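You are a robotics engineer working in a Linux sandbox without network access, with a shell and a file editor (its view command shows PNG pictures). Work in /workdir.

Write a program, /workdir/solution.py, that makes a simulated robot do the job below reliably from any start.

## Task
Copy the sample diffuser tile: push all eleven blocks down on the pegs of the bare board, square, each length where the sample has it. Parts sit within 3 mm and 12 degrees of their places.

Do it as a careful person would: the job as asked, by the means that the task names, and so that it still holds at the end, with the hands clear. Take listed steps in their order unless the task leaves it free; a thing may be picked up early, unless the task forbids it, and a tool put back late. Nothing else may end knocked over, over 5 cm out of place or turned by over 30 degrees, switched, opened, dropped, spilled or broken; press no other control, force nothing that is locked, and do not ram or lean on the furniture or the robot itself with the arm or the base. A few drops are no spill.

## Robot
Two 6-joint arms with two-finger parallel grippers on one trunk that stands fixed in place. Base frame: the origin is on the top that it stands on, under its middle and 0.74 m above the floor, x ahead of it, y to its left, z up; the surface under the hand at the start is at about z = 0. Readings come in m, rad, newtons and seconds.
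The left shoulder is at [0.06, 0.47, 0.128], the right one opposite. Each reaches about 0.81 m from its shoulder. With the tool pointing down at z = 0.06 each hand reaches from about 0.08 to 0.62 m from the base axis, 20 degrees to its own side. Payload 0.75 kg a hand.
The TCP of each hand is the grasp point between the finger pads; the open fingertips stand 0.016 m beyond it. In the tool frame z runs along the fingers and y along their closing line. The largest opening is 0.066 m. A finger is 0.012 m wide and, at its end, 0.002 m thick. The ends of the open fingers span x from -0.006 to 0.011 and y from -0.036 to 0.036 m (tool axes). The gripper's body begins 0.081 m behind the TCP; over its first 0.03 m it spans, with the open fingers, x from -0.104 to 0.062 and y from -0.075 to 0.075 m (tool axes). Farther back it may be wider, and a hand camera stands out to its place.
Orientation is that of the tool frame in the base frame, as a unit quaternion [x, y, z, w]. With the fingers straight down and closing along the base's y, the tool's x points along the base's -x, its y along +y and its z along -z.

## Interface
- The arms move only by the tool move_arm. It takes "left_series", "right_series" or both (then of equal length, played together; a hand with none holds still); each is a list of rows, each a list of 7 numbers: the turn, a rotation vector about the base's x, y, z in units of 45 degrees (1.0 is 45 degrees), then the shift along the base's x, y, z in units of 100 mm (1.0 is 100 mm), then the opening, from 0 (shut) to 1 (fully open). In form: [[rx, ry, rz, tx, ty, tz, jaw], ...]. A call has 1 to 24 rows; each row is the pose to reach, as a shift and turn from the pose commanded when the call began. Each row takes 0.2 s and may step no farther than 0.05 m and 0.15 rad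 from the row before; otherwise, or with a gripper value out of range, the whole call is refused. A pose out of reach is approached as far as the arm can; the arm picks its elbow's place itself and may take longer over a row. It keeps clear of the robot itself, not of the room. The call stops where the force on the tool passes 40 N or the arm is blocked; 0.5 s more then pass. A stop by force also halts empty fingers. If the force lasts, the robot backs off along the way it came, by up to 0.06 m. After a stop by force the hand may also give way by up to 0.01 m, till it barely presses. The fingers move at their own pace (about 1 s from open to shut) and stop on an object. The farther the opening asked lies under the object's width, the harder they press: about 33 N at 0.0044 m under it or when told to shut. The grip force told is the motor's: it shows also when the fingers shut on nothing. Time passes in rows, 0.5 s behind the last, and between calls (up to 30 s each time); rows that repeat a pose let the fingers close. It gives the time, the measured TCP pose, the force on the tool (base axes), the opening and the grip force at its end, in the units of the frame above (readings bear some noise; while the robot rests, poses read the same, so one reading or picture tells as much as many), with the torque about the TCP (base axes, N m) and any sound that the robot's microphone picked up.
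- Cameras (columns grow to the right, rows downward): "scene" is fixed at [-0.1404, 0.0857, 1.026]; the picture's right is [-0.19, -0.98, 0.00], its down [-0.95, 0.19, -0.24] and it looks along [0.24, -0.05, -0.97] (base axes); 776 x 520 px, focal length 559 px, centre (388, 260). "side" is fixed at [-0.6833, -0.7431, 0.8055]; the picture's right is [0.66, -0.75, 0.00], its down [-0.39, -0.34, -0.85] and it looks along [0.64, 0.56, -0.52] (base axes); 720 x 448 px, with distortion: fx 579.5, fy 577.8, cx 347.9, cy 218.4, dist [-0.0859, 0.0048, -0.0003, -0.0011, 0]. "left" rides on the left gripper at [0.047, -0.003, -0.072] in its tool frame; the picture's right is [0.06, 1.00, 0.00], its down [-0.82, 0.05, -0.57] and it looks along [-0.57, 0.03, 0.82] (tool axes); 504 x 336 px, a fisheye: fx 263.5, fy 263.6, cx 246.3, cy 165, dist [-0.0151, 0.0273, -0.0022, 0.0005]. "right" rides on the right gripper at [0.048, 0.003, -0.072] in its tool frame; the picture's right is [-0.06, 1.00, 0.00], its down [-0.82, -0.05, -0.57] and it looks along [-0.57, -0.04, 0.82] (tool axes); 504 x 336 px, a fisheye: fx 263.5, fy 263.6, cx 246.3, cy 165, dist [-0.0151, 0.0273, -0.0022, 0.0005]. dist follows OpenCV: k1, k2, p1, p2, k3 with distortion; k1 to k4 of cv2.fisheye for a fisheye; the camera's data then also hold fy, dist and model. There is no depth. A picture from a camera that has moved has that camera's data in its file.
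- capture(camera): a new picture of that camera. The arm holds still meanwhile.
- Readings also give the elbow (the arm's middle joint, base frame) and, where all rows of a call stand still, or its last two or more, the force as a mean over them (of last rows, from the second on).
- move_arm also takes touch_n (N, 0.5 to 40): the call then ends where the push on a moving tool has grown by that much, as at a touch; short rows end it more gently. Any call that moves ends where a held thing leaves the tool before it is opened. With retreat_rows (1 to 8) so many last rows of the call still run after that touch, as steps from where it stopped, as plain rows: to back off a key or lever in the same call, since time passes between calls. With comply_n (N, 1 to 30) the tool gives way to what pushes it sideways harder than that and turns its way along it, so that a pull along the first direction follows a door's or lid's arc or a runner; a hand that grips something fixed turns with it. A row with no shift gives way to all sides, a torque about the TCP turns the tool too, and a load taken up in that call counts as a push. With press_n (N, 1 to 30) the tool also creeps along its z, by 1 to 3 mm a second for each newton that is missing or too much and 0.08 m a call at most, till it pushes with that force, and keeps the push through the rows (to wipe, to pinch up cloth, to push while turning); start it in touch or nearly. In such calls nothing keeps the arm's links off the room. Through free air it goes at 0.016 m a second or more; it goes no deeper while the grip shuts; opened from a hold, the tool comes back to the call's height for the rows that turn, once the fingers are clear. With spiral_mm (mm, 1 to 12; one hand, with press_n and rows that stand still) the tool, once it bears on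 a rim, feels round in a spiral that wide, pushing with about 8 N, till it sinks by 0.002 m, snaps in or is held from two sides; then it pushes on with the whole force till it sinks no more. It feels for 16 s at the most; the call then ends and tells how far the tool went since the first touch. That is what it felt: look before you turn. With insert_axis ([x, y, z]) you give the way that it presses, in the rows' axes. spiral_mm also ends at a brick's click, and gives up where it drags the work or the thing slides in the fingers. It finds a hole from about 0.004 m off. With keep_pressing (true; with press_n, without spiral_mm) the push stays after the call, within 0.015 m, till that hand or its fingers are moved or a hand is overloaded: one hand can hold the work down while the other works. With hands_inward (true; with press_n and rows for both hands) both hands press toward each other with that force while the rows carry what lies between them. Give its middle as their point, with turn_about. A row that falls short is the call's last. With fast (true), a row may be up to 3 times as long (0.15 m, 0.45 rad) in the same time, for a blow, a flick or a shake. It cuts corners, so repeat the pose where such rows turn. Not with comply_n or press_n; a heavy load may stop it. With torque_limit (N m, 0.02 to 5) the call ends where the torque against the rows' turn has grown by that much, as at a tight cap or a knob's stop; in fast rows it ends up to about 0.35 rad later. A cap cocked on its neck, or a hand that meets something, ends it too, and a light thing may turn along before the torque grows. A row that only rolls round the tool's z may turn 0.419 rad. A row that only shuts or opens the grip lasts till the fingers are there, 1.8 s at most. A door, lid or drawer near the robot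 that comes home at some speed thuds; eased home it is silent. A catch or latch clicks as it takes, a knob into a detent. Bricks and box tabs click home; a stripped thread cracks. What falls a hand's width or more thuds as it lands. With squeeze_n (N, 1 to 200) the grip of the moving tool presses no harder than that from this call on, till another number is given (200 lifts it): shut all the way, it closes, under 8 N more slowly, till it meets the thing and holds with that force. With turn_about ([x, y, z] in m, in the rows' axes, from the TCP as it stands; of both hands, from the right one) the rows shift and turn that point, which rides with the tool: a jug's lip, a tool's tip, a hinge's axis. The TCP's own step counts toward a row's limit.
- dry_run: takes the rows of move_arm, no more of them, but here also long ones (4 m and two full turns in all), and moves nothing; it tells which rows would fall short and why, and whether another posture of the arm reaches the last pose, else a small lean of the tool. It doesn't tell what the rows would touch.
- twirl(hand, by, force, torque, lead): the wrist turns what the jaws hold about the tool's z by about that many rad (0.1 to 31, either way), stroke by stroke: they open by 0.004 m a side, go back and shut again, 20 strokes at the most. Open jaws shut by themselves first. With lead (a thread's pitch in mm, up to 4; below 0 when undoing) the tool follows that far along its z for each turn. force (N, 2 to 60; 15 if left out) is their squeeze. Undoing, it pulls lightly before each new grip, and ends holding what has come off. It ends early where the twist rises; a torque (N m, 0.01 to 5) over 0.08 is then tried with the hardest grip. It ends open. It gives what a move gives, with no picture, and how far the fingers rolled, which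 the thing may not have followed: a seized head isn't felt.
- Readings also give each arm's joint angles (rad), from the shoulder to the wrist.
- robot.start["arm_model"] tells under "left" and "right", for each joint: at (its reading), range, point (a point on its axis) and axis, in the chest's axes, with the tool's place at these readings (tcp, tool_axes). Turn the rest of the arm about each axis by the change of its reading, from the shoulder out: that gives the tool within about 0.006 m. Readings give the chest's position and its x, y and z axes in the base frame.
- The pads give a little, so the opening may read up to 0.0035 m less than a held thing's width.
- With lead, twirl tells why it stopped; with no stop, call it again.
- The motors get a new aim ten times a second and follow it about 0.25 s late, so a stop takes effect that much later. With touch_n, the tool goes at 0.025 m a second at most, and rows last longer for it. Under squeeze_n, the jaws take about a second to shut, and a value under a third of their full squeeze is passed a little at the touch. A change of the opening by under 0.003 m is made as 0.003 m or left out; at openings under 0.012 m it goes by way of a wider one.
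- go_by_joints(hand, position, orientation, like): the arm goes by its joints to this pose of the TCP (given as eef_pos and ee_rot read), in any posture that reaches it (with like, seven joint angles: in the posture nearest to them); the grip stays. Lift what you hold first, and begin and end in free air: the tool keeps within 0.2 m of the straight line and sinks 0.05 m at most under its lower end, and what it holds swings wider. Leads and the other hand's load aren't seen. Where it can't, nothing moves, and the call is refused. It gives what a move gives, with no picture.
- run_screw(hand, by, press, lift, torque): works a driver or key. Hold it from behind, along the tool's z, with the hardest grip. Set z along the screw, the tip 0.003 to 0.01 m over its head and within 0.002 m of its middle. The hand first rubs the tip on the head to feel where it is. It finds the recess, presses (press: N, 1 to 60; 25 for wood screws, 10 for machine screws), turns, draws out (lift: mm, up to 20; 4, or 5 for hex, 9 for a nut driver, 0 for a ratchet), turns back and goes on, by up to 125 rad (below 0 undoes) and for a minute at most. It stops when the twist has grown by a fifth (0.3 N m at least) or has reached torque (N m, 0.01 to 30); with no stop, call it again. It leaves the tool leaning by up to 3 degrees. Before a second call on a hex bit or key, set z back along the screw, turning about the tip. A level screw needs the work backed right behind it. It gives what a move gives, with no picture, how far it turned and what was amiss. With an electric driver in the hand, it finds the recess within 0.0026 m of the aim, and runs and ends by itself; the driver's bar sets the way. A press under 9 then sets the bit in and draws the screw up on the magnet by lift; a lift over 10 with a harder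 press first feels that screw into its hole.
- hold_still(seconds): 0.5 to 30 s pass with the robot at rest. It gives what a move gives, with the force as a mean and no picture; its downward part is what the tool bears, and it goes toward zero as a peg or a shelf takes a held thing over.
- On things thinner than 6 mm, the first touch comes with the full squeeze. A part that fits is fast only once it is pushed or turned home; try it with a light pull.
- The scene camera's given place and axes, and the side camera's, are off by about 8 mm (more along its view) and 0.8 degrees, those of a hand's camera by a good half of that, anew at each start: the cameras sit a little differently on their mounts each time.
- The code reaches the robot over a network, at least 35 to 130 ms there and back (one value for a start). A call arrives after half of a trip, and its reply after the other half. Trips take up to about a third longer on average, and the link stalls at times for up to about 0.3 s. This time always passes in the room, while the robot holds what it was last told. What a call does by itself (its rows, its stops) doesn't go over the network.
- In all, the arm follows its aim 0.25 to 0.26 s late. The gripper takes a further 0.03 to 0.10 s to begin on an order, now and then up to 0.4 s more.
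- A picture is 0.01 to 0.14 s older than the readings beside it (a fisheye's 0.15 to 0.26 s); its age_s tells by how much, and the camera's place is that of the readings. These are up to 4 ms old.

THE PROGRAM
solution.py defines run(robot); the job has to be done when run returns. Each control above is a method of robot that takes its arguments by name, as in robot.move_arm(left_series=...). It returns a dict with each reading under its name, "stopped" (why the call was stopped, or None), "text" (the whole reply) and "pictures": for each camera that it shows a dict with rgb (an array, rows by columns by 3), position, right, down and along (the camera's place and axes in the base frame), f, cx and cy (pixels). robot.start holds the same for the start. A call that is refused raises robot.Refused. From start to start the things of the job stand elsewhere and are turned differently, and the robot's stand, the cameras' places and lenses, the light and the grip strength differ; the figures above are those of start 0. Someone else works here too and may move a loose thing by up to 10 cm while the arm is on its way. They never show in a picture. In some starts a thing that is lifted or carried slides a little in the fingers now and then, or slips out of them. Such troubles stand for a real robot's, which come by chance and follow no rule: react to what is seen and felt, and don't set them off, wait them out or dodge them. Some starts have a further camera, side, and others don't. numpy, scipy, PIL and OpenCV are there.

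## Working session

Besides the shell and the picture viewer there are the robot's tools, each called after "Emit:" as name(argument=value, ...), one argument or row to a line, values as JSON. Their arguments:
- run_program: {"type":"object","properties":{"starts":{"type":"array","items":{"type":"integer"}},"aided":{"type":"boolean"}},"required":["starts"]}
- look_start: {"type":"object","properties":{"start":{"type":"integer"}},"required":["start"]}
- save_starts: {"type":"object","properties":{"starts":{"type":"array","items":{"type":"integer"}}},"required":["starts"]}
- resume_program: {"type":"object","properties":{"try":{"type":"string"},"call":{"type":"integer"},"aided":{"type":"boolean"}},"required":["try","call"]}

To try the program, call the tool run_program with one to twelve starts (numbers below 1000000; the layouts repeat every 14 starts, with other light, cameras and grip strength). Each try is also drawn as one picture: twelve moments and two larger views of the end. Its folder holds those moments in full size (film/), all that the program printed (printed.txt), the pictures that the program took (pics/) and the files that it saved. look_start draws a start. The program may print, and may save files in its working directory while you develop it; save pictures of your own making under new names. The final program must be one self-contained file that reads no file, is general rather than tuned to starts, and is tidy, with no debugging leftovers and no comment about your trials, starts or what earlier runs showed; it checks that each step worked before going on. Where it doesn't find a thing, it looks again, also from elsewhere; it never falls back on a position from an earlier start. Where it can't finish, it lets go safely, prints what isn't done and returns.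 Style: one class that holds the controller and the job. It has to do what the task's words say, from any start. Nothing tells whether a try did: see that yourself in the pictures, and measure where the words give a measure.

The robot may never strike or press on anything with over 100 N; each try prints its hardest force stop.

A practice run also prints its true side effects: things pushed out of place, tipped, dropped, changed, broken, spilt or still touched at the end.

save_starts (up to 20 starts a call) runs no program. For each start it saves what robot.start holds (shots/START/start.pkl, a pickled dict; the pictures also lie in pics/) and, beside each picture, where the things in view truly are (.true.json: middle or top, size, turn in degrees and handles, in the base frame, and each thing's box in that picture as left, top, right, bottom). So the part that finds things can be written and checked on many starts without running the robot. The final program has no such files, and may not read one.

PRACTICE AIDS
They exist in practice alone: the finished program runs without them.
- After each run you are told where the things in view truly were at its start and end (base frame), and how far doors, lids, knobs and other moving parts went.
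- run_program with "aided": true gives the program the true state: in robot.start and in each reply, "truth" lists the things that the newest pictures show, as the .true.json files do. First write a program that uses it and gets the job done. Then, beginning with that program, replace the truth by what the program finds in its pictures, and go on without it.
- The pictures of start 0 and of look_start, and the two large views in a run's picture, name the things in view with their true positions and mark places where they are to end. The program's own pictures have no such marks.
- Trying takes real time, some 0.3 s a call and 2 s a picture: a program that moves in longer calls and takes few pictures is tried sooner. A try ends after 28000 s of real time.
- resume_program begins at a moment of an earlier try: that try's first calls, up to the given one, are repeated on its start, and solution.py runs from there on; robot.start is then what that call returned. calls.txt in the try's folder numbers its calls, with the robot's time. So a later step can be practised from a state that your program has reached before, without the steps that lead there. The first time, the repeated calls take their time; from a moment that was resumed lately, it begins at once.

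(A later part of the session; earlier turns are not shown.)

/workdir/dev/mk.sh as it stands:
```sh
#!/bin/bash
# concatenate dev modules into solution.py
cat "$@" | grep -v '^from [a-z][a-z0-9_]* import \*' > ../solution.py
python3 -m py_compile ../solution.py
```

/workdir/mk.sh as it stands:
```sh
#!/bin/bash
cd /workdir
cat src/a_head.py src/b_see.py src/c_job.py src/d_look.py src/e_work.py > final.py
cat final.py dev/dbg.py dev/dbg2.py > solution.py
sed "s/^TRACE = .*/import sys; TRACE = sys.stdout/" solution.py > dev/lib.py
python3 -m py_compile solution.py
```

```bash
cd /workdir && sed -n 1230,1611p final.py
```

```text
                costs = picks[k, :, None] + self.rate(arm, ends, others, margin, lift)[:, None]
                for n, i, j in np.argwhere(np.isfinite(costs)):
                    ways[n].append(Record(cost=costs[n, i, j], arm=arm, block=body, hold=holds[k, i, looser[k, i]],
                                          cell=None, end=ends[n, j], target=ends[n, j] @ invert(sets[k, i])))
        return [sorted(options, key=lambda move: move.cost) for options in ways]

    def open_places(self, body, lying):
        """Poses for a block on open table, and how little they suit."""
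        spots = grid(np.arange(0.06, 0.42, 0.03), np.arange(-0.48, 0.49, 0.03), [0]).reshape(-1, 3)
        out = np.min([np.hypot(*(spots - arm.points[0])[:, :2].T) for arm in self.arms], 0)
        reach = 0.04 + lying * LENGTH[body.kind] / 2
        costs = (30 * np.maximum(0.27 - out, 0) + 5 * np.hypot(*(spots - body.T[:3, 3])[:, :2].T)
                 + sum(~vacant(spots, self.others(body), reach + more) for more in (0.015, 0.03))
                 + sum(~vacant(spots, self.sign + self.carton, reach + more) for more in (0.04, 0.08)))
        usable = np.flatnonzero(vacant(spots, self.others(body), reach) & (out > 0.2))
        usable = usable[costs[usable].argsort()[:60]]
        yaws = np.arange(0, 2 * np.pi if lying else np.pi / 2, np.pi / 4)
        places = pose(spots[usable, None], np.outer(yaws, UP)).reshape(-1, 4, 4)
        return places @ laid(body.kind) if lying else places, np.repeat(costs[usable], len(yaws))

    def table_moves(self, body, lying, leans):
        """The best way to each open place, cheapest first."""
        places, costs = self.open_places(body, lying)
        ways = self.moves(body, places, leans, False)
        return [ways[n][0] for n in sorted(np.flatnonzero(list(map(len, ways))),
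                                           key=lambda n: costs[n] + ways[n][0].cost)]

    def open_cells(self, kind):
        return [cell for cell in self.pattern if self.pattern[cell] == kind and cell not in self.seated]

    def seatings(self, body):
        """For each cell that lacks such a block, the ways to seat it there."""
        cells = self.open_cells(body.kind)
        targets = self.board.T @ pose(CELLS[cells])
        usable = vacant(targets[:, :3, 3], [other for other in self.loose if other is not body], 0.022)
        usable &= standing(body) and not body.inverted
        ways = self.moves(body, targets, ALONG, True) if usable.any() else [[]] * len(cells)
        for cell, options in zip(cells, ways):
            for move in options:
                move.cell = cell
        return [options * int(free) for options, free in zip(ways, usable)]

    def turnings(self, body):
        """Ways to stand a lying block up, or to lay one down that stands on its head."""
        return self.table_moves(body, body.inverted, ASLANT) if body.inverted or not standing(body) else []

    def shifts(self, body):
        """Ways to set a block elsewhere, standing or lying as it does now."""
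        return self.table_moves(body, not standing(body), ALONG + STEEP if standing(body) else ACROSS)

    def possible(self, move):
        """Whether the robot agrees that it can make the whole move, even a little lower and nearer to itself."""
        self.make_way(move.arm)
        arm, margin = move.arm, 0.012 if move.cell is None else 0.002
        pick, place = raised(drawn_in(arm, np.array([unrolled(move.block) @ move.hold, move.end]), margin), -margin / 2)
        load = apply(invert(move.hold) @ invert(move.block.T), corners(move.block))
        ways = self.route(arm, self.tool(arm), pick, without=move.block), self.route(arm, pick, place, load, move.block)
        try:
            path = self.readings_for(arm, np.concatenate(ways), 0.01)
        except RuntimeError:
            return False
        lowest = int(np.linalg.norm(forward(arm, path)[0][:, :3, 3] - pick[:3, 3], axis=1).argmin())
        path = path[np.unique(np.r_[np.linspace(0, len(path) - 1, 23).round().astype(int), lowest])]
        return 'fall short' not in self.robot.dry_run(**self.rows(arm, path + arm.friction[:, 0]))['text']

    def helps(self, move):
        """Whether the block could be seated or turned from where this move leaves it."""
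        body, here = move.block, move.block.T
        body.T = move.target
        sequels = sum((ways[:2] for ways in self.seatings(body)), []) + self.turnings(body)[:4]
        helpful = any(map(self.possible, sequels))
        body.T = here
        return helpful

    def clearings(self, body):
        """Moves that take other blocks away from this one and from its cells, the nearest first."""
        spots = np.vstack([middle(body), apply(self.board.T, CELLS[self.open_cells(body.kind)])])

        def distance(T):
            return np.linalg.norm((spots - T[:3, 3])[:, :2], axis=1).min()

        for other in sorted(self.loose, key=lambda other: distance(other.T)):
            if other is not body and distance(other.T) < 0.14:
                yield from [move for move in self.shifts(other) if distance(move.target) > 0.15][:20]

    def proposals(self, blocks):
        """Moves that seat one of these blocks, then those that turn one, then those that make either possible."""
        ways = [self.seatings(body) for body in blocks]
        for _ in range(60):
            costs = np.array([[options[0].cost if options else 99 for options in row] for row in ways])
            i, j = min(zip(*linear_sum_assignment(costs)), key=lambda pair: costs[pair])
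            if ways[i][j]:
                yield ways[i][j].pop(0)
        for body in blocks:
            yield from self.turnings(body)[:20]
        for body in blocks:
            yield from filter(self.helps, filter(self.possible, self.shifts(body)[:100]))
        for body in blocks:
            yield from self.clearings(body)

    def next_move(self):
        """The best move for a block of the shortest length still to be seated; first for one that has fallen."""
        kind = next(filter(self.open_cells, LENGTH))
        blocks = [body for body in self.loose if body.kind == kind]
        if not blocks:
            raise RuntimeError(f'no {kind} block is to be seen')
        fallen = [body for body in blocks if body.tumbled or not vacant(middle(body), [self.board], 0.01)]
        for group in filter(None, (fallen, [body for body in blocks if body not in fallen])):
            for move in filter(self.possible, self.proposals(group)):
                return move
        self.loose = [body for body in self.loose if body not in blocks]  # to be looked for anew
        raise RuntimeError(f'no {kind} block can be brought to its place')

    # ---------------------------------------------------------------------------------------- the job

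    def check_block(self, view, body):
        """Make sure that a block is as the map has it, with its hole away from the hand."""
        if body.seen < (0.8 if body.doubtful else 0.55):
            self.loose.remove(body)
            self.take_stock(view)
            raise RuntimeError(f'the {body.kind} block is not as it was')
        if not body.inverted and hole_shade(view, body) > 0.2:
            body.inverted = True
            settle(body, body.T)
            raise RuntimeError(f'the {body.kind} block is the wrong way round')

    def check_tile(self, view, latest=None):
        """Make sure that no seated block stands turned, nor the latest perched; else it counts as loose again."""
        tile = self.tile()
        seen = [body.seen for body in tile]

        def amiss(body):
            T = invert(self.board.T) @ body.T
            return abs(wrapped(yaw_of(T))) > 5 * DEGREE or T[2, 3] > PLATE[2] + 0.004

        def merit(trial, others):
            freedom = spread(0.001, 0.002 * (trial.T[2, 3] > PLATE[2] + 0.004), 1, 10)
            return fit(view, others + [trial], [([trial], middle(trial), freedom)]).found.sum()

        for index, (cell, body) in enumerate(self.seated.items(), 1):
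            free = all(LENGTH[other.kind] <= LENGTH[body.kind] for other, _ in self.neighbours(cell, 1.2))
            if free and (seen[index] < 0.7 or amiss(body)) and (view.edges.owner == index).sum() > 80:
                trials = [block(body.kind, body.T @ pose(rise * UP, yaw * DEGREE * UP))
                          for rise in {0, PEG_HEIGHT * (body is latest)} for yaw in (0, 22, 45, 68)]
                best = max(trials, key=lambda trial: merit(trial, tile[:index] + tile[index + 1:] + self.loose))
                if best.seen > 0.75 and amiss(best):
                    del self.seated[cell]
                    self.board.pegs.append(cell)
                    self.loose.append(best)
                    raise RuntimeError(f'a {body.kind} block is not square and down')

    def neighbours(self, cell, reach):
        """The seated blocks within so many widths of a cell, and the way to each."""
        return [(body, (CELLS[other] - CELLS[cell])[:2]) for other, body in self.seated.items()
                if other != cell and np.linalg.norm(CELLS[other] - CELLS[cell]) < reach * SIDE]

    def find_hole(self, arm, body):
        """Look at one end of a lying block, to learn which end is drilled."""
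        body.hole_unknown, options = False, []
        for end, turn in itertools.product((body.T, other_end(body)), (-0.7, 0, 0.7)):
            x, y = end[:2, 2] / np.hypot(*end[:2, 2])
            place = apply(end, [LENGTH[body.kind] * UP])[0] + (0.07 * x, 0.07 * y, 0.1)
            T = pose(place, (np.arctan2(-y, -x) + turn) * UP) @ DOWN
            options.append((self.rate(arm, T[None], self.bodies(), 0.01, 0)[0] + abs(turn) - 5 * end[2, 2], end, T))
        cost, end, T = min(options, key=lambda option: option[0])
        if np.isfinite(cost):
            body.T = end
            arm.tried.append(T)
            self.travel(arm, T)
            self.check_block(self.look(arm), body)

    def pick(self, arm, body, hold):
        """Grip a block, with the tool at the given pose in the block's frame."""
        arm.jaw = OPENING / FULL_OPENING
        arm.tried.append(unrolled(body) @ hold)
        self.travel(arm, raised(arm.tried[-1], 0.07))
        for _ in range(8):
            self.check_block(self.look(arm), body)
            goal = unrolled(body) @ hold
            error = gap(self.tool(arm), goal)
            off, tilt = np.linalg.norm(error[:2]), np.linalg.norm(error[3:])
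            if off < 0.002 and abs(error[2]) < 0.0015 and tilt < 1.5 * DEGREE:
                break
            if error[2] < 0.006:
                self.nudge(arm, goal, goal[:3, 3], spread(0.001, 0.0007, 0.7, 0.7))
            else:
                ready = error[2] < 0.04 and off < 0.005 and tilt < 4 * DEGREE
                self.glide(arm, raised(goal, 0 if ready else 0.03))
        if off > 0.005 or abs(error[2]) > 0.004:
            raise RuntimeError(f'the hand does not get round the {body.kind} block')
        self.set_opening(arm, 0)
        if abs(arm.opening - SIDE) > 0.004:
            self.set_opening(arm, OPENING)
            body.doubtful = True
            raise RuntimeError(f'the grip on the {body.kind} block failed')
        self.loose.remove(body)
        arm.held, arm.grip = body, between_pads(invert(self.tool(arm)) @ body.T)

    def let_go(self, arm):
        """Open the fingers and draw them up, off the block."""
        arm.held = None
        self.set_opening(arm, OPENING)
        self.glide(arm, raised(self.tool(arm), 0.05))

    def put_down(self, arm, target):
        """Set the held block on the table."""
        body = arm.held
        arm.tried.append(target @ invert(arm.grip))
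        self.travel(arm, raised(target, 0.035) @ invert(arm.grip))
        for height in (0.01, -0.005):
            self.look(arm)
            self.follow(arm, self.readings_for(arm, (raised(target, height) @ invert(arm.grip))[None]), height > 0)
        self.loose.append(body)
        settle(body, target)
        body.doubtful, body.tumbled = True, False
        self.let_go(arm)
        self.look(arm)

    def put_aside(self, arm):
        """Set the held block on open table, standing if its hold allows that."""
        arm.held.T, options = self.tool(arm) @ arm.grip, []
        for lying in (False, True):
            places, costs = self.open_places(arm.held, lying)
            places = (places[:, None] @ QUARTERS).reshape(-1, 4, 4)
            poses = places @ invert(arm.grip)
            costs = np.repeat(costs, 4) + 10 * lying + self.rate(arm, poses, self.bodies(), 0.01, 0.05)
            options += zip(costs + np.linalg.norm(gap(poses, self.tool(arm))[:, 3:], axis=1), places)
        cost, target = min(options, key=lambda pair: pair[0], default=(np.inf, None))
        if np.isinf(cost):
            raise RuntimeError('there is no room to put the block down')
        self.put_down(arm, target)

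    def offset(self, arm, cell):
        """The held block's place and tilt, and its turn from square, as seen from a cell."""
        T = invert(self.board.T @ pose(CELLS[cell])) @ self.tool(arm) @ arm.grip
        return Record(place=T[:2, 3], height=T[2, 3], tilt=np.linalg.norm(T[:2, 2]), yaw=wrapped(yaw_of(T)), T=T)

    def sight(self, arm, cell):
        """The offset after a new look."""
        view = self.look(arm)
        if view.tile_match < 0.55:
            raise RuntimeError('the board is not where it was')
        self.check_tile(view)
        now = self.offset(arm, cell)
        if arm.held.seen < 0.35 or now.tilt > 12 * DEGREE or self.tool(arm)[2, 2] > -0.7:
            raise RuntimeError('the block has shifted in the fingers')
        return now

    def steer(self, arm, cell, height, place=(0, 0), free=True):
        """Move the held block's foot to this height and place over a cell, upright and square."""
        now = self.offset(arm, cell)
        goal = self.board.T @ pose(CELLS[cell] + (*place, height), (yaw_of(now.T) - now.yaw) * UP)
        foot = (self.tool(arm) @ arm.grip)[:3, 3]
        self.nudge(arm, goal @ invert(arm.grip), foot, spread(0.0004, 0.001, 0.6, 0.3), free)

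    def lower(self, arm, cell):
        """Bring the held block down past the tops of its neighbours and of its peg, lined up above each."""
        near = [(LENGTH[body.kind], way) for body, way in self.neighbours(cell, 1.6)]
        push, stalls, lowest = 0, 0, np.inf
        while stalls < 14:
            now = self.sight(arm, cell)
            if now.height < PEG_HEIGHT - 0.003:
                return now
            gate = max([top for top, _ in near if top < now.height + 0.002] + [PEG_HEIGHT])
            step = 0.014 if any(top > gate for top, _ in near) else 0.06
            sides = np.array([np.sign(way) for top, way in near if top >= gate > PEG_HEIGHT] + [(0, 0)])
            place = -0.001 * (sides.max(0) + sides.min(0))
            above, off = now.height - gate, np.linalg.norm(now.place - place)
            if now.height < lowest - 0.002:
                stalls, lowest = 0, now.height
            else:
                stalls += 5 if above > 0.006 else 1
            square = max(abs(now.yaw) / 1.1, now.tilt / 2) < (1 + stalls / 14) * DEGREE
            if above > 0.006:
                push = 0
                self.steer(arm, cell, max(now.height - step, gate + 0.003), place)
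            elif push < 0.012 and (above < -0.0015 or square and off < (0.0012 if push else 0.002)):
                push += 0.005
                self.steer(arm, cell, gate - push, place, False)
            else:
                push = 0
                self.steer(arm, cell, gate + 0.003, place)
        raise RuntimeError('the block does not find its peg')

    def press_home(self, arm, cell):
        """Push the held block down on its peg till it stands on the board."""
        for _ in range(3):
            now = self.lower(arm, cell)
            for push in (0.012, 0.02):
                if np.linalg.norm(now.place) < 0.003:
                    self.steer(arm, cell, -push, now.place, False)
                    now = self.sight(arm, cell)
                    if now.height < 0.001 and np.linalg.norm(now.place) < 0.003:
                        return self.reset_aim(arm)
            self.steer(arm, cell, PEG_HEIGHT + 0.003, now.place)
        raise RuntimeError('the block does not go down on its peg')

    def seat(self, arm, cell, target):
        """Put the held block on a cell's peg, square, and see that it stays down when it is let go."""
        body = arm.held
        arm.tried.append(target @ invert(arm.grip))
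        self.travel(arm, raised(target, self.hover()) @ invert(arm.grip))
        self.press_home(arm, cell)
        for _ in range(3):
            if abs(self.offset(arm, cell).yaw) < 0.8 * DEGREE:
                break
            self.steer(arm, cell, 0, self.offset(arm, cell).place, False)
            self.look(arm)
        body.T = self.tool(arm) @ arm.grip
        self.seated[cell] = body
        self.board.pegs.remove(cell)
        self.let_go(arm)
        self.check_tile(self.look(arm), body)

    def clear_hands(self):
        """Take the hands from where they start, over the things, to where they hide nothing."""
        for arm in self.arms:
            self.reset_aim(arm)
            here = self.tool(arm)
            way = [pose((0.24, here[1, 3] + 0.03 * arm.side, 0.25)) @ DOWN, rest_pose(arm)]
            lifted = raised(here, max(0.245 - here[2, 3], 0))
            self.glide(arm, *[lifted] * int(inverse(arm, lifted[None])[1][0]), *way)

    def lift_hands(self):
        """Lift the hands off whatever is under them."""
        for arm in self.arms:
            here = self.tool(arm)
            if here[2, 3] < 0.15:
                self.glide(arm, raised(here, 0.05))

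    def empty_hands(self):
        for arm in self.arms:
            if arm.held:
                self.put_aside(arm)

    def recover(self):
        """Bring the map up to date and put down what a hand still holds."""
        self.lift_hands()
        for view in self.overviews():
            if self.find_board(view):
                self.take_stock(view)
                return self.empty_hands()
        raise RuntimeError('the board is not to be seen')

    def advance(self):
        """Move one block: onto its peg if that can be done, else a stage nearer to that."""
        move = self.next_move()
        if move.block.hole_unknown:
            return self.find_hole(move.arm, move.block)
        self.pick(move.arm, move.block, move.hold)
        if move.cell is None:
            self.put_down(move.arm, move.target)
        else:
            self.seat(move.arm, move.cell, move.target)

    def attempt(self, *steps):
        """Take steps until one fails. Returns whether all of them worked."""
        try:
            for step in steps:
                step()
        except (RuntimeError, self.robot.Refused) as trouble:
            print('Trouble:', trouble)
            return False
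        return True

    def build(self):
        self.attempt(self.clear_hands)
        if not any(self.attempt(self.survey, self.search) for _ in range(3)):
            print('Not done: the board and the sample could not be made out.')
        else:
            failures = 0
            for _ in range(80):
                if len(self.seated) < len(self.pattern) and failures < 8:
                    worked = self.attempt(*[self.recover, self.search] * (failures > 0), self.advance)
                    failures = 0 if worked else failures + 1
            for kind in filter(self.open_cells, LENGTH):
                print(f'Not done: {len(self.open_cells(kind))} {kind} still to be seated.')
        any(self.attempt(self.lift_hands, self.empty_hands, self.make_way) for _ in range(3))


def run(robot):
    TileBuilder(robot).build()
```

```bash
cd /workdir && echo '{}' > dev/shifts.txt && echo '{}' > dev/drops.txt && ./mk.sh && cmp final.py final_037.py && cat dev/dbg2.py | head -120; cat dev/brief.sh
```

```text
def draw(view, bodies, scale=2):
    im = cv2.resize(view.picture['rgb'][..., ::-1], None, fx=scale, fy=scale, interpolation=cv2.INTER_CUBIC)
    if not bodies: return im
    bodies = [Record(**{**vars(b), 'kind': 'beige' if b.kind == 'card' else b.kind}) for b in bodies]
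    v = Record(**vars(view)); e = fit(v, bodies, [(None, v.T[:3, 3], spread())], (2,))
    for p, f in zip(e.spots, e.found):
        cv2.circle(im, tuple(int(x) for x in np.round(((p + .5) * scale - .5) * 16)), 16, (0, 255, 0) if f else (0, 0, 255), -1, cv2.LINE_AA, 4)
    return im

def plain(x):
    if isinstance(x, Record): return {'_r': {k: plain(v) for k, v in vars(x).items() if k != 'tag'}}
    if isinstance(x, dict): return {k: plain(v) for k, v in x.items()}
    if isinstance(x, list): return [plain(v) for v in x]
    return x

def unplain(x):
    if isinstance(x, dict) and '_r' in x: return Record(tag=object(), **{k: unplain(v) for k, v in x['_r'].items()})
    if isinstance(x, dict): return {k: unplain(v) for k, v in x.items()}
    if isinstance(x, list): return [unplain(v) for v in x]
    return x

import os
START = int(os.getcwd().split('start')[-1]) if 'start' in os.getcwd() else -1
FORCE = []
DROPS = eval(open('/workdir/dev/drops.txt').read()).get(START, []) if os.path.exists('/workdir/dev/drops.txt') else []
SHIFTS = eval(open('/workdir/dev/shifts.txt').read()).get(START, []) if os.path.exists('/workdir/dev/shifts.txt') else []
RNG = np.random.default_rng(abs(START))
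class Dev(TileBuilder):
    states = {}
    def state(s): return copy.deepcopy(plain({k: v for k, v in vars(s).items() if k not in ('robot', 'cell', 'whole')}))
    def look(s, arm):
        s.states[s.robot.n + 1] = s.state()
        t = time.process_time(); v = super().look(arm); t = time.process_time() - t
        E = gap(s.tool(arm), forward(arm, arm.q[None])[0][0]) * U
        txt = ''
        if arm.held and getattr(s, 'cell', None) is not None:
            o = s.offset(arm, s.cell)
            txt = 'off %s z %.1f tilt %.1f yaw %.1f | held %.2f foot %s' % (o.place * 1e3, o.height * 1e3, o.tilt * 57.3, o.yaw * 57.3, arm.held.seen, arm.grip[:3, 3] * 1e3)
        elif arm.held: txt = 'held %.2f foot %s low %.1f' % (arm.held.seen, arm.grip[:3, 3] * 1e3, corners(block(arm.held.kind, s.tool(arm) @ arm.grip))[:, 2].min() * 1e3)
        elif getattr(s, 'aimed', None):
            b, h = s.aimed; txt = 'pick err %s seen %.2f hole %.2f' % (gap(s.tool(arm), unrolled(b) @ h) * U, b.seen, hole_shade(v, b))
        note(s.robot.n, arm.name[0], 'm %.2f/%d b%.2f' % (v.match, len(v.edges.found), v.tile_match), 'E', E.round(1), txt, 'F', arm.force.round(), '%.1fs' % t)
        im = draw(v, s.tile() + s.loose)
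        if arm.held:
            v2 = Record(**vars(v)); v2.T = s.tool(arm) @ arm.mount
            for p in pixels(v2, apply(s.tool(arm) @ arm.grip, outline(arm.held, v2, 4)[0])):
                cv2.circle(im, tuple(int(x) for x in np.round(((p + .5) * 2 - .5) * 16)), 16, (255, 0, 255), -1, cv2.LINE_AA, 4)
        cv2.imwrite('f%03d.jpg' % s.robot.n, im)
        return v
    def steer(s, arm, cell, height, place=(0, 0), free=True):
        note('    steer %.1f %.1f z %.1f' % (place[0] * 1e3, place[1] * 1e3, height * 1e3)); super().steer(arm, cell, height, place, free)
    def take_stock(s, view):
        super().take_stock(view)
        note(s.robot.n, 'stock', [(b.kind[:2] + '-' * (not standing(b)) + '*' * b.tumbled, *(middle(b) * 1e3).round().astype(int).tolist()) for b in s.loose])
        cv2.imwrite('s%03d.jpg' % s.robot.n, draw(view, s.bodies()))
    def survey(s):
        super().survey()
        note('pattern', ' '.join(s.pattern.get(c, '-')[:2] for c in range(12)), 'scenery', len(s.scenery()), 'carton', [b.T[:2, 3] * 1e3 for b in s.carton], 'mounts', [(a.mount - a.told_mount)[:3, 3] * 1e3 for a in s.arms])
    def next_move(s):
        for kind in list(FORCE):
            if next(filter(s.open_cells, LENGTH)) == kind and len(s.open_cells(kind)) == 1:
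                FORCE.remove(kind); [b for b in s.loose if b.kind == kind][0].inverted = True
        t = time.process_time(); m = super().next_move(); c = m.cell
        note('== move', m.arm.name, m.block.kind, m.block.T[:2, 3] * 1e3, 'cell', c, 'cost %.1f' % m.cost, 'pitch %.0f tip %.0f' % (np.degrees(np.arccos(-m.hold[2, 2])), np.degrees(np.arccos(min(1, np.abs(m.hold[:2, 1]).max())))), '%.1fs' % (time.process_time() - t))
        if c is None: note('   target', m.target[:3, 3] * 1e3, 'axis', m.target[:3, 2])
        return m
    def pick(s, arm, body, hold):
        s.aimed = (body, hold); s.cell = None
        try: super().pick(arm, body, hold)
        finally: s.aimed = None
        note(s.robot.n, 'gripped', arm.opening, s.robot.log[-1][2][arm.name + '_grip_force'])
    def seat(s, arm, cell, *a):
        if len(s.seated) in DROPS:
            DROPS.remove(len(s.seated)); top = max([LENGTH[o.kind] for o in s.seated.values()] + [PEG_HEIGHT])
            goal = raised(a[0], top + 0.035) @ invert(arm.grip)
            way = s.route(arm, s.tool(arm), goal, apply(arm.grip @ invert(arm.held.T), corners(arm.held)))
            k = int(RNG.choice([1, 2, 3, 4, 6, 10, 15, 25])); note('drop at', k)
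            s.glide(arm, *way[:k + 1])
            try: s.glide(arm, shifted(s.tool(arm), np.r_[RNG.uniform(-.015, .015, 2), 0.012, RNG.uniform(-.3, .3, 3)]))
            except RuntimeError: pass
            arm.held = None; s.set_opening(arm, OPENING)
            raise RuntimeError('dropped on purpose')
        if len(s.seated) in SHIFTS:
            SHIFTS.remove(len(s.seated)); old = s.board.T
            for _ in range(200):
                r, w = RNG.uniform(.015, .1), RNG.uniform(0, 6.3)
                s.move_tile(shifted(old, np.r_[r * np.cos(w), r * np.sin(w), 0, 0, 0, RNG.uniform(-.3, .3)]))
                t = s.board.T @ invert(old) @ a[0]
                if vacant(apply(s.board.T, CELLS), s.loose + s.scenery(), 0.035).all() and np.isfinite(s.rate(arm, (t @ invert(arm.grip))[None], s.bodies(), .001, .05)[0]):
                    a = (t,); note('shift', gap(s.board.T, old) * U); break
                s.move_tile(old)
        s.cell = cell
        try: super().seat(arm, cell, *a)
        finally: s.cell = None
        note(s.robot.n, 'seated', cell, 'seen %.2f' % s.seated[cell].seen, 'friction', arm.friction.T.ravel() * 1e3)

import builtins
def print(*a, **k):
    if 'file' not in k: note(*a)
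    builtins.print(*a, **k)

def run(robot):
    r = Proxy(robot); j = Dev(r)
    try:
        j.build(); r.capture(camera='scene')
    except Exception:
        note(traceback.format_exc()); builtins.print(traceback.format_exc()[-600:])
    finally:
        pickle.dump(dict(log=r.log, states=j.states, end=j.state()), open('log.pkl', 'wb'))
#!/bin/bash
# brief.sh RUN [from to]: the trace without the routine lines
grep -v "steer\|^[0-9]* [lr] m .* off \|seated .* friction" /workdir/runs/$1/trace.txt | sed 's/ E \[[^]]*\]//; s/  */ /g; s/stopped in row/row/; s/; the commanded pose.*//' | awk '/ stock /{n=split($0,a,"\\), \\("); s=$1" stock "n":"; for(i=1;i<=n;i++) if(i==n||a[i]~/[-*]'"'"'/) s=s" "a[i]; print s; next}{print}' | sed -n "${2:-1},${3:-999}p" | cut -c1-${4:-170}
```

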